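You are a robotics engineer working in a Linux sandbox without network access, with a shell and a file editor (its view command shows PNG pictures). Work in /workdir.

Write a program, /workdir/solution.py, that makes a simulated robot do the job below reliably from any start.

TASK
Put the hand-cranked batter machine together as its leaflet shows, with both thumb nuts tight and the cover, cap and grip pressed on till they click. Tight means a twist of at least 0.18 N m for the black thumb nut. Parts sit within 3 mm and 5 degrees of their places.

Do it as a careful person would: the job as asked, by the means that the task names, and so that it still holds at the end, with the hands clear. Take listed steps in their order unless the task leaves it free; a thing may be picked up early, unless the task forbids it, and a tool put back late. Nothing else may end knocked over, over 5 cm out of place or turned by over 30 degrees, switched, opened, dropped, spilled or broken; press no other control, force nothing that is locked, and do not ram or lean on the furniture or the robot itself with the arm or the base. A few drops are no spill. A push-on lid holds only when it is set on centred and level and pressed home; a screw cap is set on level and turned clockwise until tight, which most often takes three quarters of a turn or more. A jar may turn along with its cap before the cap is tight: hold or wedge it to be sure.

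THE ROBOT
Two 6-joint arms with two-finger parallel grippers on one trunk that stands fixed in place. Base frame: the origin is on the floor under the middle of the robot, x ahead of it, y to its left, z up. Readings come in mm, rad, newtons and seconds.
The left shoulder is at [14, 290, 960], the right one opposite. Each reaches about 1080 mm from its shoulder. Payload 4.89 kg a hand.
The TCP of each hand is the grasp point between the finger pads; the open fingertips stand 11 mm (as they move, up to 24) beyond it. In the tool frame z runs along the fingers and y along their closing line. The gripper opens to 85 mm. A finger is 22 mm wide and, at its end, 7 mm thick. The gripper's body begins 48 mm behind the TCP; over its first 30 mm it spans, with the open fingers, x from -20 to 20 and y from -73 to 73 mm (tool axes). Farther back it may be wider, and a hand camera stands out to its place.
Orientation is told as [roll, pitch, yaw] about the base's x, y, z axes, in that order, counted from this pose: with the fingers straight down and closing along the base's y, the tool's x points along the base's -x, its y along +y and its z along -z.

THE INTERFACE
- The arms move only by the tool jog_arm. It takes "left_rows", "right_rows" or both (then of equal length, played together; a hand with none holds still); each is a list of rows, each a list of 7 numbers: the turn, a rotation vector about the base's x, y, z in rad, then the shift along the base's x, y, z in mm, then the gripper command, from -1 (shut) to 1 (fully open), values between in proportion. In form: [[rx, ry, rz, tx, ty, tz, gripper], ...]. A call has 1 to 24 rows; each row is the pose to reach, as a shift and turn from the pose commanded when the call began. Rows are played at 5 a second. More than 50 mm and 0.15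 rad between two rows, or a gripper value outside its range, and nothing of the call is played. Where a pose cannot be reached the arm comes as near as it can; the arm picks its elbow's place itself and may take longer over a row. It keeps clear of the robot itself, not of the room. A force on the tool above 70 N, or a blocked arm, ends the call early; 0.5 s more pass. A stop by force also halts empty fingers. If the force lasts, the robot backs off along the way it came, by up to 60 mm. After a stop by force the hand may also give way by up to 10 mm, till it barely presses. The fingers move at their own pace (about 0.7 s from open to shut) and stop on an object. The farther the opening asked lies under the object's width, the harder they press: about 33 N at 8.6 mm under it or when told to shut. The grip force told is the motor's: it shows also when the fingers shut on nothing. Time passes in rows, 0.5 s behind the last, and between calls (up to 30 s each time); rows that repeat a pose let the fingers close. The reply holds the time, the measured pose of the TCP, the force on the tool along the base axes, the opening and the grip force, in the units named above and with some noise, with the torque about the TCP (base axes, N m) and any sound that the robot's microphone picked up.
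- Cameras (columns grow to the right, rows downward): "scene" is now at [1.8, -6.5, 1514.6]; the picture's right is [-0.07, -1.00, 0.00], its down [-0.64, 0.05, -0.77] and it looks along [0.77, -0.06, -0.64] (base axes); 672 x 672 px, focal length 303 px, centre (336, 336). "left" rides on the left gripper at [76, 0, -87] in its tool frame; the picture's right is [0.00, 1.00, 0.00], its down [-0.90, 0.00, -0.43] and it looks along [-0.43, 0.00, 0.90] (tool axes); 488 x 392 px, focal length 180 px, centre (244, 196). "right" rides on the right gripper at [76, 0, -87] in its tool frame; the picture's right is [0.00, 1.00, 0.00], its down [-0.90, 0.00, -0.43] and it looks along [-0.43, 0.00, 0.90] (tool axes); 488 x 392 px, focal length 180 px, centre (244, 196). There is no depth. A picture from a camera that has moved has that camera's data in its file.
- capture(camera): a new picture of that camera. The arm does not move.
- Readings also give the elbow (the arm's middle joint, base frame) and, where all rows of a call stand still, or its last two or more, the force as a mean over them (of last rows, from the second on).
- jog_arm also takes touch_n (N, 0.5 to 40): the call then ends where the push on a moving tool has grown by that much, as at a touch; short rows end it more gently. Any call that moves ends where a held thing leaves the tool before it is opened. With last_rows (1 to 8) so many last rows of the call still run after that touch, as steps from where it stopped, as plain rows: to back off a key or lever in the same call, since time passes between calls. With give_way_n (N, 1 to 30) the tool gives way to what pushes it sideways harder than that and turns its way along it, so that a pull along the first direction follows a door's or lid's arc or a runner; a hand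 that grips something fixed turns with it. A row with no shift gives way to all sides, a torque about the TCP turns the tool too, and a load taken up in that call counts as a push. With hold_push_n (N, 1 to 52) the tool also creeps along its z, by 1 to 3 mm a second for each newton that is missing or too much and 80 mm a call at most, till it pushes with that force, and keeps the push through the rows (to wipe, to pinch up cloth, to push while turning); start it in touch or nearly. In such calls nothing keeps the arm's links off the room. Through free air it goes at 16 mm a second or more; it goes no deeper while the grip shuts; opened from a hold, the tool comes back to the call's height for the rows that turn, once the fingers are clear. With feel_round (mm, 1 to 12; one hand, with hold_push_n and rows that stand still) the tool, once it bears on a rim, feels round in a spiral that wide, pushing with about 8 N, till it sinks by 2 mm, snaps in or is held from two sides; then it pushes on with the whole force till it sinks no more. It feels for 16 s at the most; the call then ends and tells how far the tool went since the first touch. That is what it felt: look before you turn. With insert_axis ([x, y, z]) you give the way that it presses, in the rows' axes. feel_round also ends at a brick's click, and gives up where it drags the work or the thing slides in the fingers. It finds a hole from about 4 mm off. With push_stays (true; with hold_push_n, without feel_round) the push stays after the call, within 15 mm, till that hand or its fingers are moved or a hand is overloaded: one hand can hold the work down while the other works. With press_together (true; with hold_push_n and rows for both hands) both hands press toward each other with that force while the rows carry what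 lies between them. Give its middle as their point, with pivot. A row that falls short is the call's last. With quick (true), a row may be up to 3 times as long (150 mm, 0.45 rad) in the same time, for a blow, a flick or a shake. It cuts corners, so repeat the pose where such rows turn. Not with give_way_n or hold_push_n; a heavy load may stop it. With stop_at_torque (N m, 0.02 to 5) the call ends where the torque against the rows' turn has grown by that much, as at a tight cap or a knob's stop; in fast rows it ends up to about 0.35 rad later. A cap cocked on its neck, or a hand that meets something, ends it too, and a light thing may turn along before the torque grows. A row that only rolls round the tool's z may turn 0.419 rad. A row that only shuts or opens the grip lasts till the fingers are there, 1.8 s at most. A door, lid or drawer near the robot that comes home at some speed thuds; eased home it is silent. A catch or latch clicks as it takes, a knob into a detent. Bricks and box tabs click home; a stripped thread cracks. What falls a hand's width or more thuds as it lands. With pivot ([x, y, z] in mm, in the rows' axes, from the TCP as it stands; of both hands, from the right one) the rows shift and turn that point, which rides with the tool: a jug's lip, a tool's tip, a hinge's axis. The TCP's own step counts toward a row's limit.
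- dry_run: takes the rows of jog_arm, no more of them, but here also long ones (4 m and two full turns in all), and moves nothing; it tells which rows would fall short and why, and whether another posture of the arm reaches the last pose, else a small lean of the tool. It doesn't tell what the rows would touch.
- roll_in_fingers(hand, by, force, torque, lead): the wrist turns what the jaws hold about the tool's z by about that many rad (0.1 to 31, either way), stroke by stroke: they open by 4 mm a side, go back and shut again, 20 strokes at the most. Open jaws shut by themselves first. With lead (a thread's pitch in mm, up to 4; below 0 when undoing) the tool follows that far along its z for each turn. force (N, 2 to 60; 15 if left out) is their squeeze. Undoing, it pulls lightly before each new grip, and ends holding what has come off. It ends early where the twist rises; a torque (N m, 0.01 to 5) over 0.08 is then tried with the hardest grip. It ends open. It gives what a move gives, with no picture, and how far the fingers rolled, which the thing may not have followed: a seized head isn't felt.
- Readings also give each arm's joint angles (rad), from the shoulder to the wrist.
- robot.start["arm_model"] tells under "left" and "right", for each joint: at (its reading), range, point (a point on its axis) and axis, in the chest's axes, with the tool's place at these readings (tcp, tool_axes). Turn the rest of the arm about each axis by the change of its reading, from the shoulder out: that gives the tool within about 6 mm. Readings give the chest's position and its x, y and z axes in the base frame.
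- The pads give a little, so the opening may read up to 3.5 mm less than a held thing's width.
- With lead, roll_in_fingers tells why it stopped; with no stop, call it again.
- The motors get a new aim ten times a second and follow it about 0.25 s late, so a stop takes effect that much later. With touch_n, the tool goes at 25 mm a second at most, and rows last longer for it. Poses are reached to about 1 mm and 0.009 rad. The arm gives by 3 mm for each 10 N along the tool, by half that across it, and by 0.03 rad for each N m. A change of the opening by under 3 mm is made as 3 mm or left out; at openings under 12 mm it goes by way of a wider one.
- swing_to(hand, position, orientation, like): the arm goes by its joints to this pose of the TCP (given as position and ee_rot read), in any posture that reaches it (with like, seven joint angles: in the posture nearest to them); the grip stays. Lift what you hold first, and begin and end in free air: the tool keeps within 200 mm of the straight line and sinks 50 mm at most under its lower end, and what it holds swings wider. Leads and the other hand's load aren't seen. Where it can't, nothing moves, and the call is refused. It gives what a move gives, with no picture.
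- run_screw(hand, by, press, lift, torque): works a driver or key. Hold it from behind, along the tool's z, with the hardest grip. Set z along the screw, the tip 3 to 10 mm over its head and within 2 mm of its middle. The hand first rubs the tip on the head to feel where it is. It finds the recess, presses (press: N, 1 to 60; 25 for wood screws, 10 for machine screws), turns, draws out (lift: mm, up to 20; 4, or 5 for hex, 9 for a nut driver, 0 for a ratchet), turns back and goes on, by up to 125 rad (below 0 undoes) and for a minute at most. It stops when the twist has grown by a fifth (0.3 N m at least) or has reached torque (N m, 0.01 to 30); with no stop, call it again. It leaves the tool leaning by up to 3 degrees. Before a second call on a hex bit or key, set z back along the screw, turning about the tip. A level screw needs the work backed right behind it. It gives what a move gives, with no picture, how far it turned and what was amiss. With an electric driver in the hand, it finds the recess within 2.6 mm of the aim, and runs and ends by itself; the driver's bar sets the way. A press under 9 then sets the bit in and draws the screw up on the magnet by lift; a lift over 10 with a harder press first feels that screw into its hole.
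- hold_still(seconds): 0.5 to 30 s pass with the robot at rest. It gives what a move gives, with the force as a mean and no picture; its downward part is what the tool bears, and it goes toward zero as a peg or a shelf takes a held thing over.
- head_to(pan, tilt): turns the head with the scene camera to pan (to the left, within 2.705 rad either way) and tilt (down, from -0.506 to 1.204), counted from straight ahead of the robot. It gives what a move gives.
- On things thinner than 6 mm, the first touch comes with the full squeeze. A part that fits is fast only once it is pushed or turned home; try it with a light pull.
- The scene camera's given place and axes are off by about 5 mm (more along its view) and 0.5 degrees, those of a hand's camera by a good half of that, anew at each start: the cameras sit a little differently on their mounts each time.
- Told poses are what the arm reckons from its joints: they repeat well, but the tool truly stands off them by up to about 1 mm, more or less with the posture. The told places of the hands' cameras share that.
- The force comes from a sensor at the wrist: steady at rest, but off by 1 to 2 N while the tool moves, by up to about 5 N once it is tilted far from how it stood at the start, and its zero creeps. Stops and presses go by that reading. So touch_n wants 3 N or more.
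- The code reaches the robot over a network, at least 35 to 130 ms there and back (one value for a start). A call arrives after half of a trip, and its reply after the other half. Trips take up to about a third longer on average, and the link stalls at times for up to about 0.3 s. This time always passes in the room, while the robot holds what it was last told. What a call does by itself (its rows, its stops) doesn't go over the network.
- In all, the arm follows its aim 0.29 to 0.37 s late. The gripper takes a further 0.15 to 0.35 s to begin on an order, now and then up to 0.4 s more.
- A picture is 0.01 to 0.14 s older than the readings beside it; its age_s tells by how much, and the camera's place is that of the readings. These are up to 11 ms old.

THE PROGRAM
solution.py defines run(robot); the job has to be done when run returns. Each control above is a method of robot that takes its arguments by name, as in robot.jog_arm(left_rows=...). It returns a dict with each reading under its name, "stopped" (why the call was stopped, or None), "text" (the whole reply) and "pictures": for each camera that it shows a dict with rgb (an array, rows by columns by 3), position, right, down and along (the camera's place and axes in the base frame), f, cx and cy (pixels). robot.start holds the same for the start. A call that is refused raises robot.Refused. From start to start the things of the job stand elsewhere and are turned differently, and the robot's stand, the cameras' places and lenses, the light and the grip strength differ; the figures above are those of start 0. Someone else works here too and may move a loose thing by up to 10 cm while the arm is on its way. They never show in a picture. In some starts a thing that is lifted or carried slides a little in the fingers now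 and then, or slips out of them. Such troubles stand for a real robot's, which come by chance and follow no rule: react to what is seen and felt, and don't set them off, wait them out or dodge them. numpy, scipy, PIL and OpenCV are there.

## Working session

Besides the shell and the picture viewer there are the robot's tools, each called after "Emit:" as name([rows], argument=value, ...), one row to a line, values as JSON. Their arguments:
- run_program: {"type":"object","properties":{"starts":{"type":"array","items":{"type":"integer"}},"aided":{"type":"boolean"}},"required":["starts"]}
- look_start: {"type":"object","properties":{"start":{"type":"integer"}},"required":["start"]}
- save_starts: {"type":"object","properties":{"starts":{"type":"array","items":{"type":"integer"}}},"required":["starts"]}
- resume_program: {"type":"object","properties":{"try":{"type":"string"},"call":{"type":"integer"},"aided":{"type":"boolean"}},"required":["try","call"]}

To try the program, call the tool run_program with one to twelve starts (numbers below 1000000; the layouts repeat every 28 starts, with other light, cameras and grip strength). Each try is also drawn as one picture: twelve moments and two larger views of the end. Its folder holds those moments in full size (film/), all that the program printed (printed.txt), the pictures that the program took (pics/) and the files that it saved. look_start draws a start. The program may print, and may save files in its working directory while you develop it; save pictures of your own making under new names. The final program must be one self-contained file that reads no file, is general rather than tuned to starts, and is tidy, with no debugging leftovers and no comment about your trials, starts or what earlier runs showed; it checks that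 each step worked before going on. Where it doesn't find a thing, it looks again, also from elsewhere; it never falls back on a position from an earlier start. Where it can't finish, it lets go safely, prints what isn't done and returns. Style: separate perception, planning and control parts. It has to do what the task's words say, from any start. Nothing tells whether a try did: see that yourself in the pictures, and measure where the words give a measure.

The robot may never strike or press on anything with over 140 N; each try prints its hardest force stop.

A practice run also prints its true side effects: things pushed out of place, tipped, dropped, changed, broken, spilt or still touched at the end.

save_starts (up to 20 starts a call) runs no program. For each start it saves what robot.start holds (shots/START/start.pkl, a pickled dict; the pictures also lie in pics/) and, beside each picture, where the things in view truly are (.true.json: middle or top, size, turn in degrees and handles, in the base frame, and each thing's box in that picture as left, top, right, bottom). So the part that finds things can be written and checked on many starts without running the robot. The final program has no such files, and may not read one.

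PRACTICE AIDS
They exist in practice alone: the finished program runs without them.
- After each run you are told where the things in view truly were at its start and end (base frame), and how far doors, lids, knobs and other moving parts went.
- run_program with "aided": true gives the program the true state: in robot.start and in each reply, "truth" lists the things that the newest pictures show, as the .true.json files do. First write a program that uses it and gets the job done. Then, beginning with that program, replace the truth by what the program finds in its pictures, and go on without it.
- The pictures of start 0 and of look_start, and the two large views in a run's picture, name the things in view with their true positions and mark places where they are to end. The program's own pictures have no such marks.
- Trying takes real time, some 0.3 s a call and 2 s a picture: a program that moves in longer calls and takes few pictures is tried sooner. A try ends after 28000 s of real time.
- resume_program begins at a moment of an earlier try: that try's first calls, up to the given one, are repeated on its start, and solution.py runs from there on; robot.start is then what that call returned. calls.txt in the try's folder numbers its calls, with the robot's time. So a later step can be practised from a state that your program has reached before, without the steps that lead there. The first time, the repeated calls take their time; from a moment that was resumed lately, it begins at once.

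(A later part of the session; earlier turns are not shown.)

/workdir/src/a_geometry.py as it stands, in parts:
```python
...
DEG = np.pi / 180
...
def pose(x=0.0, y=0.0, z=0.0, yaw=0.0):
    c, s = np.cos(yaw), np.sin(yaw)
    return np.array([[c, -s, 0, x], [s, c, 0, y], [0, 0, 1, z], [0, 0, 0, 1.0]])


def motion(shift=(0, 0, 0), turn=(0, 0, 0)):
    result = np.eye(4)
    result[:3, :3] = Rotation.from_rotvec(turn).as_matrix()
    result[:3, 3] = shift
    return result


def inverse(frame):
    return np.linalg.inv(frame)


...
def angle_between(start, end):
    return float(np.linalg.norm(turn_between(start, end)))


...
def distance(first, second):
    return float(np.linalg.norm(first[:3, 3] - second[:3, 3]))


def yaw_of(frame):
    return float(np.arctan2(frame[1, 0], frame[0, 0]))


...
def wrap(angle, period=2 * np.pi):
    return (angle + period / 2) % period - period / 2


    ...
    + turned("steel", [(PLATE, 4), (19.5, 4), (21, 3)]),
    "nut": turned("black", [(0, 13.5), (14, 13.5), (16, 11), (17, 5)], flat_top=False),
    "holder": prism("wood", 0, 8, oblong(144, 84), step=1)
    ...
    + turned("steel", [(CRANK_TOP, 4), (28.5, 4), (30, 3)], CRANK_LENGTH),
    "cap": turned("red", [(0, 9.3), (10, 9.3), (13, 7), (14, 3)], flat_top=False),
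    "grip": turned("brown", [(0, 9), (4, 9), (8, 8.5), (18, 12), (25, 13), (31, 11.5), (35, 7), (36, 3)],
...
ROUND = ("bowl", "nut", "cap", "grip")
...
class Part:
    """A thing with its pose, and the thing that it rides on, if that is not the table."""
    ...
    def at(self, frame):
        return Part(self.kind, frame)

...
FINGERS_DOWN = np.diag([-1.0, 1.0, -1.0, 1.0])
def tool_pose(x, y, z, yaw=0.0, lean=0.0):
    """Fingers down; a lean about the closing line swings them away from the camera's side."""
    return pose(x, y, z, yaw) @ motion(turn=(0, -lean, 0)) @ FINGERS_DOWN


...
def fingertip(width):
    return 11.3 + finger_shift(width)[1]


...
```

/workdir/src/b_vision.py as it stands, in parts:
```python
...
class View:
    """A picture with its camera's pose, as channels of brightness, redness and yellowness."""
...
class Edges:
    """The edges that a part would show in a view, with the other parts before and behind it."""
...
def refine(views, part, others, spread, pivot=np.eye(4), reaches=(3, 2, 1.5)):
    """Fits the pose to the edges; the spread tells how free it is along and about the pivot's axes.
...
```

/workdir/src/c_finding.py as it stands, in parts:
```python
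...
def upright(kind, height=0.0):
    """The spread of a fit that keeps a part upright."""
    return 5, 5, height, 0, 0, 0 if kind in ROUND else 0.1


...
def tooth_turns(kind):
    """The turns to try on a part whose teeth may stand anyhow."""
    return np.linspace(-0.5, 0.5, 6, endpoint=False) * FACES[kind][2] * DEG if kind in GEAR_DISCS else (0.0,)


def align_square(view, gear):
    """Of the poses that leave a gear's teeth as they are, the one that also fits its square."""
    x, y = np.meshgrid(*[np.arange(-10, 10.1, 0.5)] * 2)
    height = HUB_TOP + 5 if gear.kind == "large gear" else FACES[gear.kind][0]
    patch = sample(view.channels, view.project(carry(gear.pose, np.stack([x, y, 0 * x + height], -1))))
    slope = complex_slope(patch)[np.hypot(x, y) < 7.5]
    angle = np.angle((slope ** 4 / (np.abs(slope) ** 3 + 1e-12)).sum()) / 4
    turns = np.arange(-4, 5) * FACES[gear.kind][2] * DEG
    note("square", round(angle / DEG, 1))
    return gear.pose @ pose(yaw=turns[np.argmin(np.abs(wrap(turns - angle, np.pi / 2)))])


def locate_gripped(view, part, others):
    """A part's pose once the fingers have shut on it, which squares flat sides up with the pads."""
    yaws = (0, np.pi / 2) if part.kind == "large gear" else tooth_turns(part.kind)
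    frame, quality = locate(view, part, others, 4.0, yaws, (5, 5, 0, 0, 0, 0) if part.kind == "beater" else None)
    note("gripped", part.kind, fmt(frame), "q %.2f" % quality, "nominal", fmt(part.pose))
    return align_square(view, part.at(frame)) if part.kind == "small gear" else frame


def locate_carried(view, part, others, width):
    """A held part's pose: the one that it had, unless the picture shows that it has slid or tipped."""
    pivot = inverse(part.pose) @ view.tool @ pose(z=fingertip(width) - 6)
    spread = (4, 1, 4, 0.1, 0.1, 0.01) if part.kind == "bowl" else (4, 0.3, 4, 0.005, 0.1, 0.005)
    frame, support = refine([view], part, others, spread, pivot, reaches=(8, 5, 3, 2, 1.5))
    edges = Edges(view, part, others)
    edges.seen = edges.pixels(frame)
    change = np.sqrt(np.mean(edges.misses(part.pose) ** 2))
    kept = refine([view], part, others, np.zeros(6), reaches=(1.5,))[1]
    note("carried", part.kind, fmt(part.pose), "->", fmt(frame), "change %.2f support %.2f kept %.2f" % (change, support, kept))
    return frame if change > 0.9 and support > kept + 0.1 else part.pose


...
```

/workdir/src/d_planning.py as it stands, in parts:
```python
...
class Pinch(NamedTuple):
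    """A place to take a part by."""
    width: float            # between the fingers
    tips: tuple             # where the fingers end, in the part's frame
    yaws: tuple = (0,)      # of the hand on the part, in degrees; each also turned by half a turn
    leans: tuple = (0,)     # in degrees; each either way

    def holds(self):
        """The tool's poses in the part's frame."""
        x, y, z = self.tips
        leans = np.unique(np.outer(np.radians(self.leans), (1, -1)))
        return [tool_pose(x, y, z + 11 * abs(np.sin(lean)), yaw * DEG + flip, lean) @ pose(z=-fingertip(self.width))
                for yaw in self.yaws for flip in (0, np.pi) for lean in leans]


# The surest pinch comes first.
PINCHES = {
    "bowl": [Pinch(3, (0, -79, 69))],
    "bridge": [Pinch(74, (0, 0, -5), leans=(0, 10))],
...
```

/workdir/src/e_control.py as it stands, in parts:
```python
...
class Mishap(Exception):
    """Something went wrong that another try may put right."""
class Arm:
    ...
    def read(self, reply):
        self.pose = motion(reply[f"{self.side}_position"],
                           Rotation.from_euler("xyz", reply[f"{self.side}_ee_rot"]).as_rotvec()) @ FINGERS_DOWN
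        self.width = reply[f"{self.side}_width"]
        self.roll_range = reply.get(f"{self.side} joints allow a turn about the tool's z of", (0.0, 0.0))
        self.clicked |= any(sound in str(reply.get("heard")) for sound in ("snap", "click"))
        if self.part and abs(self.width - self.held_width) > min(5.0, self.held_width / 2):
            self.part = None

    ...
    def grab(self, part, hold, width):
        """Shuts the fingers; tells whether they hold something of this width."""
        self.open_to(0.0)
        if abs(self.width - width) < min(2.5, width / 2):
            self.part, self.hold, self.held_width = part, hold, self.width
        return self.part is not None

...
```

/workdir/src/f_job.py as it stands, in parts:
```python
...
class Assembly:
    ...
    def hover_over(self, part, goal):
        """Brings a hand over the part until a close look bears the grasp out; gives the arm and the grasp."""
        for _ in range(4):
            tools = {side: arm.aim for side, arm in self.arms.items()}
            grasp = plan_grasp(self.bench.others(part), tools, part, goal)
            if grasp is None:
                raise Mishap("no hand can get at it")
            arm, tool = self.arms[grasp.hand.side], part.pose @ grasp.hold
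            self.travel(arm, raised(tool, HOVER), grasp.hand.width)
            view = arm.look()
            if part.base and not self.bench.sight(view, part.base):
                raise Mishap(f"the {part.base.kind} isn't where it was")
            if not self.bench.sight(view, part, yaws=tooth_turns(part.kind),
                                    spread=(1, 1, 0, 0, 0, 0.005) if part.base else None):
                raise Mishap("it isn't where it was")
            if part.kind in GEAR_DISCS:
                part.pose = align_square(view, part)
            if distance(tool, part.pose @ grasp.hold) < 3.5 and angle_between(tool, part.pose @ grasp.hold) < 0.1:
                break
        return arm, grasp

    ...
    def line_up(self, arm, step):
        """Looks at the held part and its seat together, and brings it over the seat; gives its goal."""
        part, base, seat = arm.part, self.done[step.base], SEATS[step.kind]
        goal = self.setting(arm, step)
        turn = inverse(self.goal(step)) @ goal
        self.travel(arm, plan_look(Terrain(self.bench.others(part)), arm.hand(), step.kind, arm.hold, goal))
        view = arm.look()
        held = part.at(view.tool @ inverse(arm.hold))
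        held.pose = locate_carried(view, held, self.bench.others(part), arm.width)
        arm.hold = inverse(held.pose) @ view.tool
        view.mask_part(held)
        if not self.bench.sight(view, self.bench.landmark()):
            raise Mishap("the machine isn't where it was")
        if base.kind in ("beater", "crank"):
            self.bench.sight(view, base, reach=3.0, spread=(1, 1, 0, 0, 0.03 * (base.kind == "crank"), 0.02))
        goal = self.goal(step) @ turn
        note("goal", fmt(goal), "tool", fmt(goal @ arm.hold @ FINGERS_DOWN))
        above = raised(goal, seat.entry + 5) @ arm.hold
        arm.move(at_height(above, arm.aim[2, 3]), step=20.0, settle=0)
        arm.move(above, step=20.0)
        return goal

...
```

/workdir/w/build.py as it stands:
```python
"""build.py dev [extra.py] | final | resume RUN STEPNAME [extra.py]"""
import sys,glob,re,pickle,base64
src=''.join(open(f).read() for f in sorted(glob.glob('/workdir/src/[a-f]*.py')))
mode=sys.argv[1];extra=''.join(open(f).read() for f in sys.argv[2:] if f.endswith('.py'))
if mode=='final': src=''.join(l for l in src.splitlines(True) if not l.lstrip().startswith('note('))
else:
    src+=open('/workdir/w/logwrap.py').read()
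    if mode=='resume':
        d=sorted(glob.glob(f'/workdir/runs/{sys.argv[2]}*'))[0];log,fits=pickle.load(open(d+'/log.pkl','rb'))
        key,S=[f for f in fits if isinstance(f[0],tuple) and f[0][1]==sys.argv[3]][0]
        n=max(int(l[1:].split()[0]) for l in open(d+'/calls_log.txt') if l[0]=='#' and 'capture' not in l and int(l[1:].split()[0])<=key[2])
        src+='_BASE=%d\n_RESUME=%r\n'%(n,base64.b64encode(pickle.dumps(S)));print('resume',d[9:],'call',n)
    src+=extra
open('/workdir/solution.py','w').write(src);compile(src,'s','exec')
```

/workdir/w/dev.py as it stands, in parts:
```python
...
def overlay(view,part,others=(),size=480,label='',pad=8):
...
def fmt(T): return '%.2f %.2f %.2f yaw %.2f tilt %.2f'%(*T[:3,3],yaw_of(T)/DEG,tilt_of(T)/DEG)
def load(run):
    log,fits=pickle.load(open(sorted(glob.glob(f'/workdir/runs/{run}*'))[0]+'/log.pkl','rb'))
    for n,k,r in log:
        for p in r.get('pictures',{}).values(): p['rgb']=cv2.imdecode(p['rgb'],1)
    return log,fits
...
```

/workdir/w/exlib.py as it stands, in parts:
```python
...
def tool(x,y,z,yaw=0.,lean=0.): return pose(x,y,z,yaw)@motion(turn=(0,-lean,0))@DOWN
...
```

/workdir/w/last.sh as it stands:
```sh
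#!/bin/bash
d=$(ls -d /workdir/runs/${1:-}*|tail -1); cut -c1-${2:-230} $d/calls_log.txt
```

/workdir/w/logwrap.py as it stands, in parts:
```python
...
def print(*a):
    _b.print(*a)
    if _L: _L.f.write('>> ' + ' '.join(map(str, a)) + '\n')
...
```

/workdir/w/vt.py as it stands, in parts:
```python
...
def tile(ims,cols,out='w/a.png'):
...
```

```bash
cd /workdir && cat >> w/dev.py <<'E'
def moment(run,n,_c={}):
    """view, parts, arm state at capture n"""
    if run not in _c:_c[run]=load(run)
    log,fits=_c[run];S=dict(f for f in fits if not isinstance(f[0],tuple))[n];name,kw,r=log[n];side=kw['camera'];a=S['arms'][side]
    v=View(r['pictures'][side],max(a['mounts'],key=lambda m:m[1])[0],a['width'])
    return v,[Part(k,T) for k,T,b in S['parts']],a
E
cat > w/t13.py <<'E'
exec(open('w/dev.py').read())
ims=[]
for n in (21,28):
    v,P,a=moment('016',n);p=P.pop(a['part']);p.pose=v.tool@inverse(a['hold']);pivot=a['hold']@pose(z=fingertip(a['width'])-6)
    ims.append(overlay(v,p,P))
    best=(0,None)
    for dx in(-6,0,6):
      for dy in (-6,0,6):
        F,s=refine([v],p.at(p.pose@pivot@motion(turn=(dx*DEG,dy*DEG,0))@inverse(pivot)),P,(4,2,4,.1,.1,.05),pivot,(8,5,3,2,1.5));print(n,dx,dy,fmt(F@pose(z=46)),'%.2f'%s,fmt(inverse(F)@v.tool@FINGERS_DOWN))
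        best=max(best,(s,F),key=lambda x:x[0])
    ims.append(overlay(v,p.at(best[1]),P))
for n in (198,243):
    v,P,a=moment('016',n);p=min([p for p in P if p.kind=='nut'],key=lambda p:distance(p.pose,v.tool));P.remove(p);ims.append(overlay(v,p,P,pad=20))
tile(ims,3)
E
python w/t13.py; w/last.sh | sed -n '/^#166/,/^#178/p;/^#19[3-7]/p' | cut -c1-150
```

```text
21 -6 -6 750.96 -63.30 927.81 yaw -32.43 tilt 4.88 0.82 -2.52 78.73 92.56 yaw 4.44 tilt 4.60
21 -6 0 749.40 -62.22 924.27 yaw -29.82 tilt 5.64 0.72 0.71 79.36 95.42 yaw 2.03 tilt 5.40
21 -6 6 750.83 -63.49 927.58 yaw -27.03 tilt 4.77 0.82 4.94 78.77 92.91 yaw -0.98 tilt 4.49
21 0 -6 749.22 -65.86 924.33 yaw -26.43 tilt 3.56 0.62 5.95 80.75 97.65 yaw -1.55 tilt 3.26
21 0 0 749.38 -64.45 924.60 yaw -24.54 tilt 4.16 0.64 8.38 79.75 96.62 yaw -3.39 tilt 3.88
21 0 6 751.04 -62.85 928.17 yaw -25.58 tilt 4.94 0.78 6.87 78.07 92.12 yaw -2.41 tilt 4.66
21 6 -6 750.84 -70.64 930.18 yaw -26.30 tilt 5.91 0.59 7.12 81.58 95.29 yaw -1.72 tilt 5.78
21 6 0 750.81 -63.53 927.54 yaw -25.18 tilt 4.77 0.81 7.49 78.62 92.95 yaw -2.82 tilt 4.49
21 6 6 750.66 -64.48 927.30 yaw -25.77 tilt 4.33 0.65 6.78 79.16 93.86 yaw -2.25 tilt 4.04
28 -6 -6 838.13 -59.55 893.19 yaw 44.80 tilt 6.20 0.78 2.36 77.88 90.93 yaw 1.29 tilt 5.05
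28 -6 0 838.66 -60.18 892.34 yaw 45.78 tilt 5.95 0.81 3.75 78.40 92.24 yaw 0.33 tilt 4.75
28 -6 6 838.38 -59.86 892.79 yaw 48.11 tilt 6.07 0.81 6.90 77.88 91.58 yaw -2.01 tilt 4.89
28 0 -6 843.06 -56.30 902.65 yaw 48.24 tilt 2.04 0.65 6.89 77.15 83.26 yaw -2.25 tilt 9.43
28 0 0 844.48 -58.62 900.10 yaw 49.75 tilt 0.99 0.58 9.39 78.31 88.28 yaw -3.47 tilt 8.57
28 0 6 841.62 -58.90 896.48 yaw 51.76 tilt 2.30 0.66 12.13 77.65 89.32 yaw -5.71 tilt 6.44
28 6 -6 839.19 -55.09 900.60 yaw 48.49 tilt 4.46 0.69 7.14 75.50 81.69 yaw -2.77 tilt 8.56
28 6 0 838.68 -60.15 892.53 yaw 50.10 tilt 5.89 0.63 9.66 77.87 92.06 yaw -3.98 tilt 4.77
28 6 6 843.19 -56.51 902.03 yaw 51.46 tilt 2.14 0.64 11.36 76.93 83.77 yaw -5.48 tilt 9.51
#166 384s l n1  p 737.6,60.7,943.1 r 0.002,-0.177,-0.489 F -0.1,-1.4,-0.2 T 0.18,-0.04,0.01 w27.4 
#167 385s l n3  p 737,61.2,920.4 r 0.002,-0.178,-0.489 F 0.1,-0.9,-0.4 T 0.12,-0.02,0.02 w27.4 
#168 387s l n6 touch_=5.0 p 737.1,60.3,910.9 r 0.002,-0.178,-0.489 F 0.3,-4.7,0.6 T 0.16,-0.01,-0.02 w27.4 {'stopped': 'touch'}
   gap [ 0.  -0.8 -0.1]
#169 391s l n17  p 744.4,60.4,910.6 r 0.002,-0.172,-2.688 F 0.8,-1.5,-0.4 T 0.11,0,-0.03 w27.4 
#170 392s l n1  p 744.5,60.4,910.6 r 0.002,-0.172,-2.688 F -0.5,-0.8,-0.3 T 0.1,-0.05,-0.01 w41.0 
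#171 394s l n3  p 739.9,57.7,910.1 r -0.002,0.002,-2.688 F 0.3,-0.6,0 T 0.07,0.02,0 w41.0 
#172 397s l n13  p 740.1,57.7,909.8 r -0.002,-0.003,2.573 F 0.6,-0.9,-0.2 T 0.14,0.07,0.02 w41.0 
#173 398s l n1  p 740.4,58.5,909.8 r -0.005,0,2.575 F 3.2,1,2.1 T 0.23,0.03,-0.03 w27.4 
#174 403s l n15 stop_a=0.1 p 740.5,58.5,908.6 r -0.002,0,3.075 F 2.7,1.1,2 T 0.23,-0.1,0.03 w27.4 
#175 405s l n1  p 740.6,58.5,908.6 r -0.002,0,3.073 F -0.5,-1,0.1 T 0.17,-0.09,0 w39.6 
#176 409s l n15  p 739.7,57.6,908.1 r 0.002,-0.004,2.573 F 0.3,-0.7,-0.2 T 0.1,0.02,0.02 w39.6 
#177 411s l n1  p 740.4,58.4,908.4 r 0,-0.004,2.573 F 0.1,2.1,0.2 T 0.1,0.09,-0.02 w27.4 
#178 415s l n15 stop_a=0.1 p 740.5,58.4,907.3 r -0.004,0,3.077 F -0.1,-0.9,0.2 T 0.21,-0.07,0 w27.4 
#193 453s l n1  p 740.3,58.5,903.5 r -0.003,-0.005,2.576 F -0.2,1.5,0 T 0.22,-0.01,-0.02 w27.4 
#194 456s l n8 stop_a=0.1 p 741.3,58.4,902.8 r -0.002,-0.007,-0.304 F 2.8,1.2,-0.3 T 0.12,0.02,0.03 w27.4 
#195 457s l n1  p 740.3,58.2,902.9 r -0.004,0.002,-0.304 F 0,-2,-0.1 T 0.29,-0.01,0.01 w39.6 
#196 483s l n1 by=25.0 lead=1.25 torque=0.3 p 740.8,58.5,902.6 r -0.004,-0.004,-0.224 F 0.4,-0.7,0.4 T 0.09,0.04,-0.02 w41.0 {'stopped': 'the twist at
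#197 485s l n4  p 740.6,58.7,937.8 r -0.004,-0.005,-0.224 F 0.3,-0.6,-0.5 T 0.09,0.05,0.01 w41.0 
```

View /workdir/w/a.png

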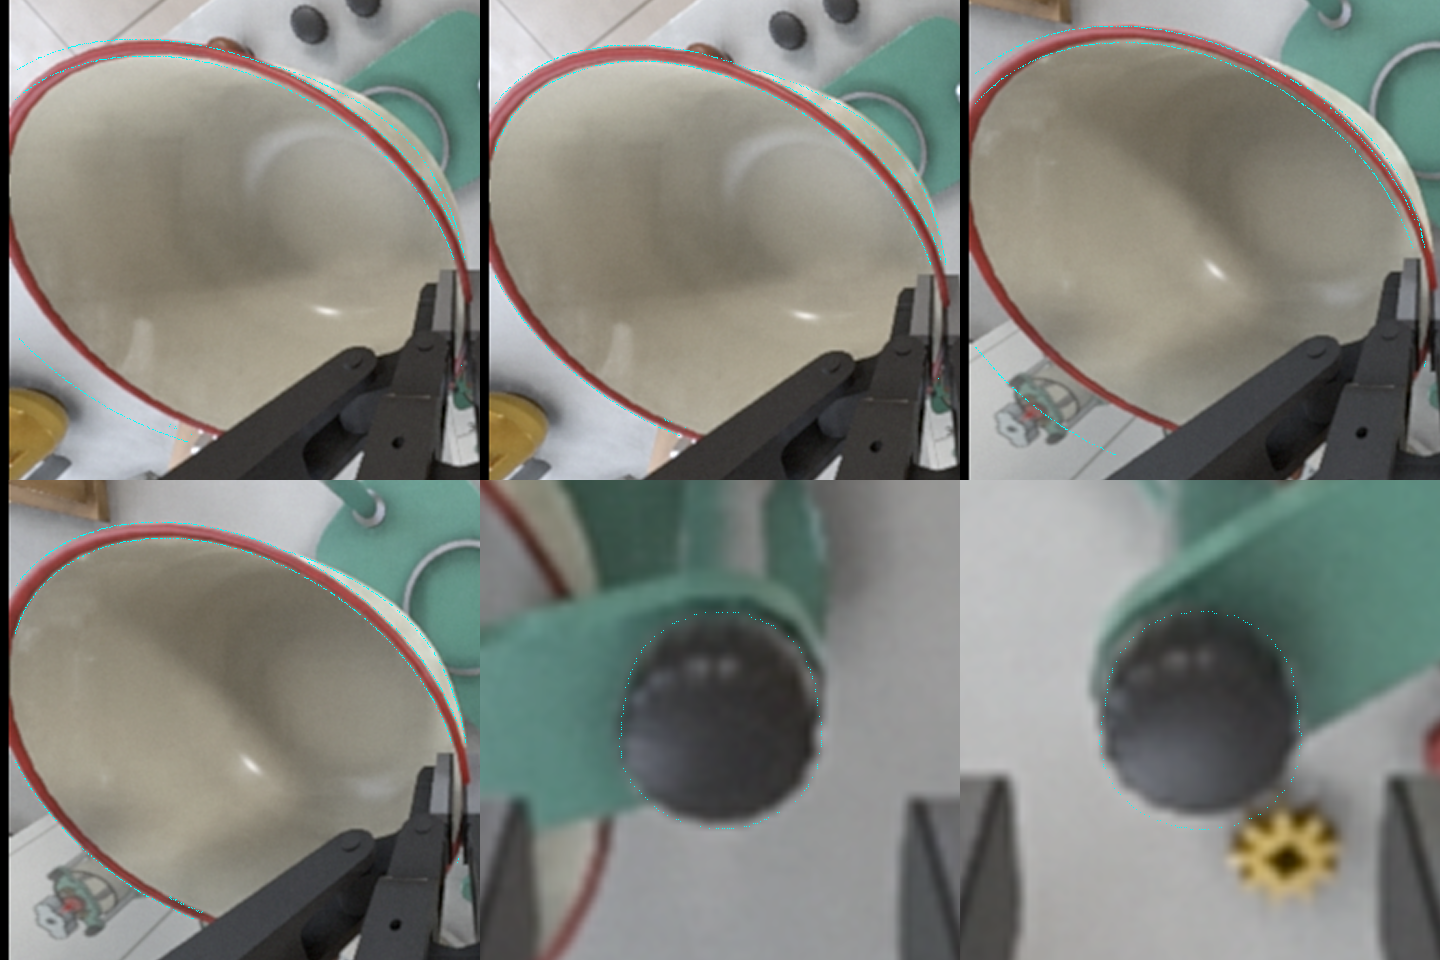

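```bash
cd /workdir && python - <<'E'
def sub(f,*pairs):
    s=open(f).read()
    for a,b in zip(pairs[::2],pairs[1::2]):
        assert a in s,(f,a)
        s=s.replace(a,b)
    open(f,'w').write(s)
import inspect
open('w/ed.py','w').write('''def sub(f,*pairs):
    import glob
    f=glob.glob('/workdir/src/'+f+'_*')[0] if len(f)==1 else f
    s=open(f).read()
    for a,b in zip(pairs[::2],pairs[1::2]):
        if isinstance(a,tuple):
            i=s.index(a[0]);j=s.index(a[1],i) if a[1] else len(s);s=s[:i]+b+s[j:]
        else:
            assert a in s,(f,a)
            s=s.replace(a,b)
    open(f,'w').write(s)
''')
exec(open('w/ed.py').read())
sub('a','[(0, 13.5), (14, 13.5), (16, 11), (17, 5)]','[(0, 13.1), (14, 13.1), (16, 10.6), (17, 5)]','[(0, 9.3), (10, 9.3), (13, 7), (14, 3)]','[(0, 9.1), (10, 9.1), (13, 6.8), (14, 3)]')
sub('d','''    leans: tuple = (0,)     # in degrees; each either way
''','''    leans: tuple = (0,)     # in degrees; each either way
    flare: float = 0.0      # of the wall between the fingers, in degrees
''',('        return [tool_pose(x, y, z + 11','\n\n# The surest'),'''        return [motion((x, y, z + 11 * abs(np.sin(lean))), (self.flare * DEG, 0, 0))
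                @ tool_pose(0, 0, 0, yaw * DEG + flip, lean) @ pose(z=-fingertip(self.width))
                for yaw in self.yaws for flip in (0, np.pi) for lean in leans]
''','Pinch(3, (0, -79, 69))','Pinch(4, (0, -77, 69), flare=4.5)')
sub('e','abs(self.width - self.held_width) > min(5.0, self.held_width / 2)','self.width < max(1.0, self.held_width - 6)','min(2.5, width / 2)','2.5')
sub('c','''    return gear.pose @ pose(yaw=turns[np.argmin(np.abs(wrap(turns - angle, np.pi / 2)))])
''','''    frame = gear.pose @ pose(yaw=turns[np.argmin(np.abs(wrap(turns - angle, np.pi / 2)))])
    return frame @ pose(yaw=np.pi) if gear.kind == "large gear" and yaw_of(frame) > 0 else frame
''',('    spread = (4, 1, 4, 0.1','    edges = Edges(view, part, others)'),'''    droops = (0, 0.08, -0.08) if part.kind == "bowl" else (0,)
    spread = (4, 1, 4, 0.1, 0.1, 0.02) if part.kind == "bowl" else (4, 0.3, 4, 0.005, 0.1, 0.005)
    starts = [part.pose @ pivot @ motion(turn=(droop, swing, 0)) @ inverse(pivot)
              for droop in droops for swing in (0, 0.1, -0.1)]
    frame, support = max((refine([view], part.at(start), others, spread, pivot, reaches=(8, 5, 3, 2, 1.5))
                          for start in starts), key=lambda fit: fit[1] - angle_between(fit[0], part.pose))
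''')
sub('f','spread=(1, 1, 0, 0, 0.03 * (base.kind == "crank"), 0.02))','spread=(1, 1, 0, 0, 0.03, 0.02) if base.kind == "crank" else None)')
sub('c','0 if kind in ROUND else 0.1','0 if kind in (*ROUND, "beater") else 0.1',', yaws, (5, 5, 0, 0, 0, 0) if part.kind == "beater" else None)',', yaws)')
sub('f',('yaws=tooth_turns(part.kind),','\n                raise Mishap("it isn'),'yaws=tooth_turns(part.kind)):')
E
python w/build.py dev
```

```text
(no output)
```

Emit:
run_program(starts=[1,6,7,10], aided=true)

```text
start 1: the program ran to its end; ended at 701 s after 314 calls; force stops 0; side effects: none; picture: runs/017_start1/film.png
truly, at the start (base frame, mm): batter machine stand middle [790.0, -32.0, 813.0], turned -110.0 degrees; enamel batter bowl middle [738.0, 290.0, 786.0], turned -77.0 degrees; gear bridge middle [908.0, 252.0, 762.0], turned -88.0 degrees; paddle beater middle [936.0, -300.0, 809.0], turned -112.0 degrees; small gear middle [624.0, -194.0, 746.0], turned -70.0 degrees; paddle beater middle [906.0, -375.0, 809.0], turned -112.0 degrees; small gear middle [688.0, -209.0, 746.0], turned -89.0 degrees; large gear middle [667.0, -301.0, 764.0], turned -107.0 degrees; crank arm middle [639.0, 118.0, 755.0], turned -88.0 degrees; black thumb nut middle [649.0, 20.0, 748.0], turned -91.0 degrees; black thumb nut middle [650.0, -47.0, 748.0], turned -107.0 degrees; gear cover middle [798.0, -376.0, 754.0], turned -93.0 degrees; red hub cap middle [932.0, -149.0, 747.0], turned -86.0 degrees; wooden crank grip middle [646.0, -124.0, 758.0], turned -82.0 degrees
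truly, at the end (base frame, mm): batter machine stand middle [790.0, -32.0, 813.0], turned -110.0 degrees; enamel batter bowl middle [789.0, -33.0, 802.0], turned -143.0 degrees; gear bridge middle [790.0, -33.0, 874.0], turned -110.0 degrees; paddle beater middle [803.0, 5.0, 839.0], turned -110.0 degrees; small gear middle [776.0, -72.0, 883.0], turned -109.0 degrees; paddle beater middle [776.0, -71.0, 839.0], turned -109.0 degrees; small gear middle [803.0, 5.0, 883.0], turned 70.0 degrees; large gear middle [789.0, -33.0, 898.0], turned -109.0 degrees; crank arm middle [639.0, 118.0, 755.0], turned -88.0 degrees; black thumb nut middle [825.0, 66.0, 882.0], turned -57.0 degrees; black thumb nut middle [755.0, -130.0, 882.0], turned -156.0 degrees; gear cover middle [799.0, -376.0, 754.0], turned -93.0 degrees; red hub cap middle [932.0, -149.0, 747.0], turned -86.0 degrees; wooden crank grip middle [646.0, -124.0, 758.0], turned -82.0 degrees
cover: the fingers met something on their way down
cover: the fingers met something on their way down
cover: the fingers met something on their way down
cover: the fingers met something on their way down
cover: the fingers met something on their way down
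Stopped: the cover failed 5 times
Not done: cover, crank, cap, grip
real time 756 cpu 114

start 6: the program ran to its end; ended at 664 s after 260 calls; force stops 0; side effects: none; picture: runs/017_start6/film.png
truly, at the start (base frame, mm): batter machine stand middle [763.0, -2.0, 813.0], turned -90.0 degrees; enamel batter bowl middle [709.0, 260.0, 786.0], turned -78.0 degrees; gear bridge middle [900.0, 213.0, 762.0], turned -92.0 degrees; paddle beater middle [881.0, -335.0, 809.0], turned -95.0 degrees; small gear middle [630.0, -199.0, 746.0], turned -82.0 degrees; paddle beater middle [875.0, -416.0, 809.0], turned -95.0 degrees; small gear middle [787.0, -164.0, 746.0], turned -89.0 degrees; large gear middle [685.0, -329.0, 764.0], turned -84.0 degrees; crank arm middle [613.0, 106.0, 755.0], turned -102.0 degrees; black thumb nut middle [654.0, -1.0, 748.0], turned -103.0 degrees; black thumb nut middle [653.0, -56.0, 748.0], turned -101.0 degrees; gear cover middle [898.0, -207.0, 754.0], turned -77.0 degrees; red hub cap middle [699.0, -242.0, 747.0], turned -122.0 degrees; wooden crank grip middle [605.0, -53.0, 758.0], turned -94.0 degrees; beater holder middle [878.0, -376.0, 792.0], turned -95.0 degrees; samovar urn middle [786.0, -695.0, 796.0], turned -90.0 degrees
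truly, at the end (base frame, mm): batter machine stand middle [763.0, -2.0, 813.0], turned -90.0 degrees; enamel batter bowl middle [763.0, -3.0, 802.0], turned -108.0 degrees; gear bridge middle [764.0, -3.0, 874.0], turned -90.0 degrees; paddle beater middle [764.0, 38.0, 839.0], turned -90.0 degrees; small gear middle [630.0, -199.0, 746.0], turned -82.0 degrees; paddle beater middle [708.0, -368.0, 750.0], turned 76.0 degrees; small gear middle [787.0, -164.0, 746.0], turned -89.0 degrees; large gear middle [684.0, -325.0, 764.0], turned -85.0 degrees; crank arm middle [613.0, 106.0, 755.0], turned -102.0 degrees; black thumb nut middle [763.0, 102.0, 882.0], turned -116.0 degrees; black thumb nut middle [764.0, -106.0, 882.0], turned 99.0 degrees; gear cover middle [898.0, -207.0, 754.0], turned -77.0 degrees; red hub cap middle [699.0, -242.0, 747.0], turned -122.0 degrees; wooden crank grip middle [605.0, -53.0, 758.0], turned -94.0 degrees; beater holder middle [878.0, -376.0, 792.0], turned -95.0 degrees
right beater: it doesn't go in
right beater: the fingers didn't close on it as they should
right beater: it isn't where it was
right beater: it isn't where it was
right beater: it isn't where it was
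Stopped: the right beater failed 5 times
Not done: right beater, left small gear, right small gear, large gear, cover, crank, cap, grip
real time 795 cpu 104

start 7: the program ran to its end; ended at 450 s after 134 calls; force stops 0; side effects: none; picture: runs/017_start7/film.png
truly, at the start (base frame, mm): batter machine stand middle [806.0, -52.0, 813.0], turned -92.0 degrees; enamel batter bowl middle [680.0, 216.0, 786.0], turned -88.0 degrees; gear bridge middle [877.0, 276.0, 762.0], turned -86.0 degrees; paddle beater middle [919.0, -241.0, 809.0], turned -103.0 degrees; small gear middle [665.0, -203.0, 746.0], turned -106.0 degrees; paddle beater middle [901.0, -321.0, 809.0], turned -103.0 degrees; small gear middle [721.0, -228.0, 746.0], turned -88.0 degrees; large gear middle [675.0, -348.0, 764.0], turned -100.0 degrees; crank arm middle [701.0, 24.0, 755.0], turned -95.0 degrees; black thumb nut middle [690.0, -117.0, 748.0], turned -93.0 degrees; black thumb nut middle [622.0, -6.0, 748.0], turned -91.0 degrees; gear cover middle [765.0, -331.0, 754.0], turned -88.0 degrees; red hub cap middle [812.0, -238.0, 747.0], turned -118.0 degrees; wooden crank grip middle [627.0, -122.0, 758.0], turned -76.0 degrees
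truly, at the end (base frame, mm): batter machine stand middle [806.0, -51.0, 813.0], turned -92.0 degrees; enamel batter bowl middle [805.0, -51.0, 802.0], turned -59.0 degrees; gear bridge middle [806.0, -51.0, 874.0], turned -92.0 degrees; paddle beater middle [919.0, -241.0, 809.0], turned -103.0 degrees; small gear middle [665.0, -203.0, 746.0], turned -106.0 degrees; paddle beater middle [901.0, -321.0, 809.0], turned -103.0 degrees; small gear middle [721.0, -228.0, 746.0], turned -88.0 degrees; large gear middle [675.0, -348.0, 764.0], turned -100.0 degrees; crank arm middle [701.0, 24.0, 755.0], turned -95.0 degrees; black thumb nut middle [690.0, -117.0, 748.0], turned -93.0 degrees; gear cover middle [765.0, -331.0, 754.0], turned -88.0 degrees; red hub cap middle [812.0, -238.0, 747.0], turned -118.0 degrees; wooden crank grip middle [627.0, -122.0, 758.0], turned -76.0 degrees
left thumb nut: it doesn't get tight
left thumb nut: no hand can get at it
left thumb nut: no hand can get at it
left thumb nut: no hand can get at it
left thumb nut: the bridge isn't where it was
Stopped: the left thumb nut failed 5 times
Not done: left thumb nut, right thumb nut, left beater, right beater, left small gear, right small gear, large gear, cover, crank, cap, grip
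real time 469 cpu 90

start 10: the program ran to its end; ended at 625 s after 200 calls; force stops 0; side effects: none; picture: runs/017_start10/film.png
truly, at the start (base frame, mm): batter machine stand middle [823.0, -25.0, 813.0], turned -95.0 degrees; enamel batter bowl middle [740.0, 216.0, 786.0], turned -84.0 degrees; gear bridge middle [905.0, 260.0, 762.0], turned -88.0 degrees; paddle beater middle [956.0, -325.0, 809.0], turned -73.0 degrees; small gear middle [704.0, -100.0, 746.0], turned -103.0 degrees; paddle beater middle [980.0, -403.0, 809.0], turned -73.0 degrees; small gear middle [659.0, -233.0, 746.0], turned -97.0 degrees; large gear middle [648.0, -319.0, 764.0], turned -109.0 degrees; crank arm middle [703.0, 68.0, 755.0], turned -69.0 degrees; black thumb nut middle [700.0, -33.0, 748.0], turned -70.0 degrees; black thumb nut middle [613.0, 7.0, 748.0], turned -77.0 degrees; gear cover middle [798.0, -344.0, 754.0], turned -75.0 degrees; red hub cap middle [868.0, -204.0, 747.0], turned -78.0 degrees; wooden crank grip middle [653.0, -77.0, 758.0], turned -84.0 degrees; drying rest middle [905.0, 260.0, 746.0], turned -88.0 degrees; samovar urn middle [786.0, -695.0, 796.0], turned -90.0 degrees
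truly, at the end (base frame, mm): batter machine stand middle [823.0, -25.0, 813.0], turned -95.0 degrees; enamel batter bowl middle [823.0, -24.0, 802.0], turned -55.0 degrees; gear bridge middle [824.0, -25.0, 874.0], turned -95.0 degrees; paddle beater middle [956.0, -325.0, 809.0], turned -73.0 degrees; small gear middle [704.0, -100.0, 746.0], turned -103.0 degrees; paddle beater middle [980.0, -403.0, 809.0], turned -73.0 degrees; small gear middle [659.0, -233.0, 746.0], turned -97.0 degrees; large gear middle [648.0, -319.0, 764.0], turned -109.0 degrees; crank arm middle [703.0, 68.0, 755.0], turned -69.0 degrees; black thumb nut middle [833.0, 79.0, 882.0], turned -121.0 degrees; black thumb nut middle [828.0, -80.0, 882.0], turned 115.0 degrees; gear cover middle [798.0, -344.0, 754.0], turned -75.0 degrees; wooden crank grip middle [653.0, -77.0, 758.0], turned -84.0 degrees
right thumb nut: it doesn't get tight
right thumb nut: the bridge isn't where it was
right thumb nut: the bridge isn't where it was
right thumb nut: the bridge isn't where it was
right thumb nut: the bridge isn't where it was
Stopped: the right thumb nut failed 5 times
Not done: right thumb nut, left beater, right beater, left small gear, right small gear, large gear, cover, crank, cap, grip
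real time 662 cpu 93
```

```bash
cd /workdir; cat > w/st.sh <<'E'
#!/bin/bash
# st.sh run "step name" [occurrence]
awk -v s="==== STEP $2" -v k=${3:-1} '/==== STEP/{on=0} index($0,s){n++; if(n==k)on=1} on' /workdir/runs/$1/calls_log.txt | sed -E "s/ tilt 0(\.0)?( |$)/ /g; s/capture \| //; s/stopped in row [0-9]+ \((left|right) hand\): //; s/'stopped': //; s/ insert=\[0, 0, -1\]//" | cut -c1-${4:-200}
E
chmod +x w/st.sh; w/st.sh 017_start1 cover; w/st.sh 017_start6 "right beater" 1 250
```

```text
   ==== STEP cover
   plan cover ('right', 66) 796.5 -416.5 773.1 yaw 62.4 room 34 cost 4.1 set yaw 46
#229 516s r n1  p 788.9,-34.2,961.7 r -0.001,-0.003,1.232 F -0.4,0,-0.4 T 0,-0.09,-0.01 w24.1 
#230 518s r n1  p 788.9,-34.2,961.7 r -0.001,-0.003,1.232 F -0.5,0,-0.5 T 0,-0.09,0 w66.2 
#231 521s r n12  p 796.6,-417,817.4 r 0.003,0.009,1.087 F -0.6,0.4,0.4 T -0.06,-0.08,0.01 w66.2 
#232 TRUE 798,-376 z740 yaw -93 
   sight cover 797.6 -377.1 740.0 yaw -92.4 q 0.80 moved 1.3
#233 523s r n1  p 796.3,-417.6,807.7 r -0.003,0.005,1.096 F -0.5,0,0.3 T 0,-0.09,0.02 w66.2 
#234 525s r n7 touch_=8.0 p 796.1,-417.7,784.7 r 0,0.003,1.096 F -0.6,0.2,1.7 T 0.02,-0.07,0.01 w66.2 {'touch'}
#235 526s r n4  p 796.2,-417.7,829.3 r -0.004,0.005,1.096 F -0.3,0.2,-0.1 T -0.03,-0.05,-0.01 w66.2 
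>> cover: the fingers met something on their way down
   ==== STEP right beater
   plan beater ('right', 34) 870.7 -416.1 876.4 yaw -4.6 tilt 10.0 room 154 cost 0.4 set yaw 0
#155 399s r n1  p 760.4,37.2,950.3 r -0.005,-0.173,0 F -0.3,0.6,-0.9 T -0.07,-0.07,-0.02 w24.0 
#156 400s r n1  p 760.4,37.1,950.4 r 0.002,-0.175,0.007 F -0.3,0.6,-0.5 T -0.07,-0.06,-0.02 w34.0 
#157 403s r n13  p 870.7,-416.6,920.7 r 0.002,-0.176,-0.078 F -0.2,0.7,-0.3 T -0.09,-0.05,-0.01 w34.0 
#158 TRUE 764,38 z782 yaw -90 | TRUE 875,-416 z752 yaw -95 
   sight holder 878.6 -376.5 740.0 yaw -94.5 q 0.77 moved 0.5
   sight beater 875.7 -416.7 844.0 yaw -94.5 q 0.86 moved 0.4
#159 404s r n1  p 871.3,-416.1,911.7 r 0,-0.176,-0.078 F 0.2,0.8,-0.3 T -0.1,0.01,-0.01 w34.0 
#160 407s r n8 touch_=8.0 p 871.3,-416.4,876.3 r 0,-0.176,-0.078 F 0,0.7,0.3 T -0.08,0,-0.01 w34.0 
#161 408s r n1  p 871.3,-416.5,876.1 r 0,-0.176,-0.078 F 0,0.5,0.2 T -0.08,-0.02,0 w10.0 
#162 TRUE 764,38 z782 yaw -90 | TRUE 875,-416 z752 yaw -95 
   gripped beater 875.2 -417.1 844.0 yaw -94.6 q 0.81 nominal 876.1 -417.1 844.0 yaw -94.6 
#163 411s r n9  p 871.3,-416.6,983.5 r 0,-0.176,-0.078 F -0.1,0.7,-1.1 T -0.09,-0.05,-0.03 w10.0 
#164 416s r n15  p 761.4,-43.6,1025.9 r 0.007,-0.177,0.005 F -0.4,0.3,-0.7 T -0.04,-0.08,-0.01 w10.0 
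#165 TRUE 764,38 z782 yaw -90 | TRUE 765,-43 z897 yaw -90 
   carried beater 765.1 -43.4 994.1 yaw -89.7 tilt 0.2 -> 752.7 -43.6 1005.2 yaw -89.7 tilt 1.1 change 2.75 support 0.54 kept 0.14
   sight bridge 764.3 -3.6 864.0 yaw -89.7 q 0.83 moved 0.4
   goal 764.5 -44.1 874.0 yaw -89.7 tool 772.9 -43.8 895.0 yaw 0.3 tilt 11.3
#166 418s r n1  p 772.7,-43.6,1026 r 0.002,-0.197,0.005 F -0.8,0.5,-0.8 T -0.05,-0.14,-0.01 w10.0 
#167 419s r n3  p 772.7,-43.2,1002.2 r 0.003,-0.207,0.005 F -1.6,-0.1,17.4 T -0.07,-0.01,-0.02 w10.0 
#168 420s r n24 touch_=5.0 p 772.8,-43.5,1002 r 0.007,-0.204,0.006 F -0.2,0.5,0.7 T -0.06,-0.04,-0.02 w10.0 {'touch'}
   gap [-1.00e-01  3.00e-01  1.07e+02]
#169 437s r n4 hold_p=8.0 feel_r=4.0 p 771.8,-39.4,1000.1 r -0.003,-0.194,0.007 F -2.9,-0.5,8.5 T -0.24,0.08,-0.04 w10.0 {'the right tool went since the first touc': [-0.9, 3.4, -1.8]}
   gap after feel [ -1.1   4.4 105.1]
#170 438s r n2  p 772.1,-39.6,1000.2 r -0.002,-0.192,0.007 F -2.6,-0.2,4.7 T -0.17,-0.01,-0.04 w10.0 
#171 441s r n2  p 773.8,-44.2,1011.5 r 0.002,-0.196,0.007 F -0.5,1.2,-1 T -0.13,-0.09,-0.04 w10.0 
#172 TRUE 764,38 z782 yaw -90 | TRUE 779,-45 z884 yaw -90 tilt 3
   carried beater 766.0 -44.2 990.2 yaw -89.6 -> 766.3 -44.1 988.6 yaw -89.7 tilt 8.7 change 0.98 support 0.62 kept 0.41
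   sight bridge 764.6 -3.9 864.0 yaw -89.7 q 0.85 moved 0.4
   goal 764.8 -44.4 874.0 yaw -89.7 tool 769.4 -44.4 897.5 yaw 0.3 tilt 19.9
#173 442s r n2  p 769.2,-44.4,1011.6 r 0.002,-0.349,0.007 F -0.8,0.9,-1 T -0.1,-0.14,-0.04 w10.0 
#174 444s r n2  p 769.7,-44.4,999.5 r 0,-0.357,0.007 F -1.4,0.1,9.1 T -0.11,-0.22,-0.02 w10.0 
#175 445s r n24 touch_=5.0 p 769.6,-44.4,999.5 r 0,-0.358,0.007 F -0.6,0.6,0.5 T -0.07,-0.17,-0.02 w10.0 {'touch'}
   gap [  0.2  -0.  102. ]
#176 462s r n4 hold_p=8.0 feel_r=4.0 p 768.4,-40.6,997.5 r -0.002,-0.349,-0.007 F -3.7,-1.3,7.2 T -0.27,0,-0.06 w10.3 {'the right tool went since the first touc': [-0.8, 3.6, -1.8]}
   gap after feel [ -1.    3.8 100. ]
#177 463s r n2  p 769.1,-41.2,997.6 r 0,-0.349,-0.007 F -3.2,-0.7,4.8 T -0.21,-0.01,-0.05 w10.0 
#178 466s r n2  p 769.8,-44.2,1013.7 r 0,-0.351,0.005 F -0.8,1.2,-1 T -0.13,-0.14,-0.05 w10.0 
#179 TRUE 764,38 z782 yaw -90 | TRUE 785,-45 z888 yaw -90 tilt 10
   carried beater 765.6 -44.1 989.9 yaw -89.8 tilt 0.5 -> 764.0 -44.3 992.0 yaw -89.8 tilt 1.5 change 1.51 support 0.64 kept 0.42
   sight bridge 764.4 -3.6 864.0 yaw -89.6 q 0.84 moved 0.4
   goal 764.7 -44.1 874.0 yaw -89.6 tool 770.4 -43.9 895.6 yaw 0.4 tilt 21.5
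#180 467s r n1  p 770.4,-43.5,1014.2 r 0.007,-0.372,0.009 F -1.1,0.7,-0.9 T -0.06,-0.18,-0.05 w10.0 
#181 468s r n3  p 770.5,-43.4,997.5 r 0.005,-0.377,0.008 F -2.4,0.1,8 T -0.12,-0.21,-0.04 w10.0 
#182 470s r n24 touch_=5.0 p 770.3,-43.4,997.5 r 0.005,-0.379,0.008 F -1.2,0.4,0.1 T -0.04,-0.2,-0.03 w10.0 {'touch'}
   gap [-1.000e-01  5.000e-01  1.019e+02]
#183 487s r n4 hold_p=8.0 feel_r=4.0 p 766.7,-41.4,995 r -0.009,-0.38,0.032 F -3.1,-2,8 T -0.23,-0.15,-0.05 w10.0 {'the right tool went since the first touc': [-3.4, 2.0, -2.7]}
   gap after feel [-3.7  2.5 99.4]
#184 488s r n2  p 766.9,-41.4,995 r -0.005,-0.381,0.033 F -0.7,-0.8,3.2 T -0.22,-0.24,-0.08 w10.0 
>> right beater: it doesn't go in
#185 493s r n17  p 880.8,-416,965.4 r 0.007,-0.368,-0.078 F -0.8,0.8,-0.6 T -0.08,-0.11,-0.04 w10.0 
#186 495s r n24 touch_=5.0 p 882,-416,952.8 r 0.007,-0.375,-0.077 F 0.6,0.5,0.8 T -0.04,-0.28,-0.02 w10.0 {'touch'}
#187 497s r n1  p 880.8,-415.8,952.8 r 0.005,-0.368,-0.078 F -1.1,0.5,-0.3 T -0.04,-0.18,-0.01 w24.0 
#188 498s r n4  p 881,-416,997.8 r 0.005,-0.368,-0.078 F -0.9,0.6,-0.5 T -0.05,-0.16,-0.04 w24.0 
```

```bash
cd /workdir && w/st.sh 017_start7 "left thumb" 1 330 | awk 'NR>10 && NR<24 || /by=|stop_a/'; w/st.sh 017_start10 "right thumb" 1 250 | awk 'NR<26'
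```

```text
#52 TRUE 690,-117 z740 yaw -93 | TRUE 622,-6 z740 yaw -91 
   gripped nut 621.2 -6.6 740.0 yaw -0.2 q 0.96 nominal 621.0 -7.2 740.0 yaw -0.2 
#53 106s l n2  p 621.6,-6.7,783.5 r 0.002,-0.002,1.307 F 0.5,-0.1,-0.8 T 0,0.08,0 w27.1 
#54 111s l n14  p 808.3,52.7,938.5 r -0.004,0.002,-0.298 F 0.1,-0.4,0.2 T 0.04,0.03,0.02 w27.1 
#55 TRUE 690,-117 z740 yaw -93 | TRUE 809,52 z910 yaw 177 
   carried nut 808.4 52.1 909.9 yaw -92.1 tilt 0.3 -> 809.3 51.8 908.4 yaw -92.1 tilt 1.8 change 0.33 support 0.82 kept 0.79
   sight bridge 805.0 -50.7 864.0 yaw -92.2 q 0.80 moved 0.6
   goal 809.0 53.2 874.0 yaw -92.2 tool 808.4 53.5 902.7 yaw -17.2 
#56 112s l n1  p 808.3,53.6,938.6 r -0.005,0.002,-0.297 F 0,-0.4,0 T 0.04,0.02,0.01 w27.1 
#57 114s l n2  p 808.4,53.6,919.7 r -0.003,0.002,-0.297 F 0.7,-0.3,-0.3 T 0.04,0.12,0 w27.1 
#58 115s l n6 touch_=5.0 p 808.9,53.1,911.7 r -0.005,0.002,-0.297 F 0.7,-0.7,-0.3 T -0.02,-0.02,0.01 w27.1 {'touch'}
   gap [ 0.5 -0.4  1.5]
#59 120s l n17  p 809.8,53.3,913.5 r 0,0.005,-2.501 F 3.1,0,0.9 T 0,0.02,0.02 w27.1 
#64 131s l n15 stop_a=0.1 p 808.8,53.1,910.1 r 0,-0.005,3.084 F 1.4,-0.6,-0.2 T 0.07,0.2,0.01 w23.1 
#68 141s l n15 stop_a=0.1 p 808.8,52.8,908.6 r 0.002,-0.005,3.084 F 1,-1,0.2 T 0.13,0.16,0 w23.1 
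#72 152s l n15 stop_a=0.1 p 809,52.8,907.4 r -0.002,-0.007,3.088 F 0.1,-0.4,-0.1 T 0.06,0.03,0.01 w23.1 
#76 162s l n15 stop_a=0.1 p 809.1,52.5,906 r 0,-0.007,3.084 F 0.6,-0.5,0.1 T 0.06,0.09,0 w23.1 
#80 173s l n15 stop_a=0.1 p 809.1,52.6,904.9 r 0,-0.007,3.082 F 1.3,0.2,-0.2 T -0.02,0.19,0.01 w23.8 
#84 182s l n8 stop_a=0.1 p 808.7,53.3,904.4 r 0,-0.005,-0.293 F 0,-0.1,-0.4 T 0,0,0 w23.8 
#86 245s l n1 by=25.0 lead=1.25 torque=0.3 p 810.3,52.5,904.2 r -0.004,-0.004,-1.169 F 0.8,0.1,-0.4 T -0.03,0.11,0 w13.9 {'fingers rolled': 7.121, 'strokes': 8}
#87 306s l n1 by=25.0 lead=1.25 torque=0.3 p 810.1,52.7,904.2 r 0.002,-0.007,-2.939 F 0.2,-0.1,-0.3 T 0.01,0.05,0.01 w13.9 {'fingers rolled': 8.029, 'strokes': 9}
   ==== STEP right thumb nut
   plan nut ('right', 51.5) 613.2 8.1 768.7 yaw -0.0 room 34 cost -0.8 set yaw 10
#90 212s l n13  p 519.5,400.3,1030 r 0.002,0.002,0 F -0.3,-0.4,-0.3 T 0.07,-0.06,-0.02 w42.5 
#91 214s r n1  p 519.9,-399.8,1029.9 r -0.002,0,0 F -0.4,0.3,0 T -0.04,-0.07,0 w85.0 
#92 215s r n1  p 519.9,-399.8,1029.9 r -0.002,0,0 F -0.3,0.4,0.1 T -0.05,-0.06,0 w51.1 
#93 218s r n13  p 612.8,8.7,813.2 r -0.003,0,0 F 0.1,-0.5,-0.9 T 0.09,0,-0.01 w51.1 
#94 TRUE 833,79 z874 yaw -121 | TRUE 613,7 z740 yaw -77 
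   sight nut 612.9 7.3 740.0 yaw -0.0 q 0.93 moved 0.8
#95 219s r n1  p 613.1,7.1,804.1 r -0.002,0,0 F 0.1,-0.3,0.3 T 0.07,0.01,0 w51.1 
#96 221s r n8 touch_=8.0 p 613.2,7.1,768.2 r -0.002,0,0 F 0.8,0.1,0.2 T 0,0.11,-0.01 w51.1 
#97 224s r n1  p 613.3,7.1,768.3 r -0.002,0,0 F 0.5,0,0.3 T 0.01,0.08,-0.01 w27.3 
#98 TRUE 833,79 z874 yaw -121 | TRUE 613,7 z740 yaw -77 
   gripped nut 612.3 7.1 740.0 yaw 0.0 tilt 0.6 q 0.90 nominal 612.6 7.1 740.0 yaw 0.0 tilt 0.6
#99 225s r n2  p 613,7,783.3 r -0.002,0,0 F 0.5,-0.2,-1 T 0.05,0.05,-0.02 w27.3 
#100 229s r n12  p 814.6,-127.1,942.1 r 0,0.002,0.171 F 0.4,-0.1,-0.1 T 0.03,0.04,0.01 w27.3 
#101 TRUE 833,79 z874 yaw -121 | TRUE 814,-127 z914 yaw -67 
   carried nut 814.0 -127.4 913.7 yaw 9.8 -> 815.8 -127.1 911.4 yaw 9.8 tilt 1.0 change 0.43 support 0.93 kept 0.89
   sight bridge 823.6 -25.8 864.0 yaw -95.5 q 0.82 moved 2.1
   goal 813.7 -129.3 874.0 yaw 9.5 tool 814.1 -129.3 902.4 yaw 9.5 
#102 230s r n1  p 814.2,-129,942.1 r 0,0.002,0.171 F 0.8,0.5,-0.4 T -0.04,0.09,-0.01 w27.3 
#103 232s r n3  p 813.7,-129,919.4 r 0,0.002,0.171 F 0.2,0.5,-0.3 T -0.04,0.03,0.01 w27.3 
#104 234s r n6 touch_=5.0 p 813.7,-128.5,911.3 r 0,0,0.171 F -1,0.7,-0.6 T 0.1,0.01,0 w27.3 {'touch'}
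   gap [-0.4  0.8  1.4]
#105 238s r n17  p 813.5,-129.3,912.9 r -0.002,0.005,-2.04 F -0.8,2.9,1.8 T 0.11,0.01,0 w27.3 
#106 239s r n1  p 813.4,-129.9,912.6 r 0.002,-0.002,-2.032 F 0.5,0,-1 T 0,0.06,0 w41.3 
```

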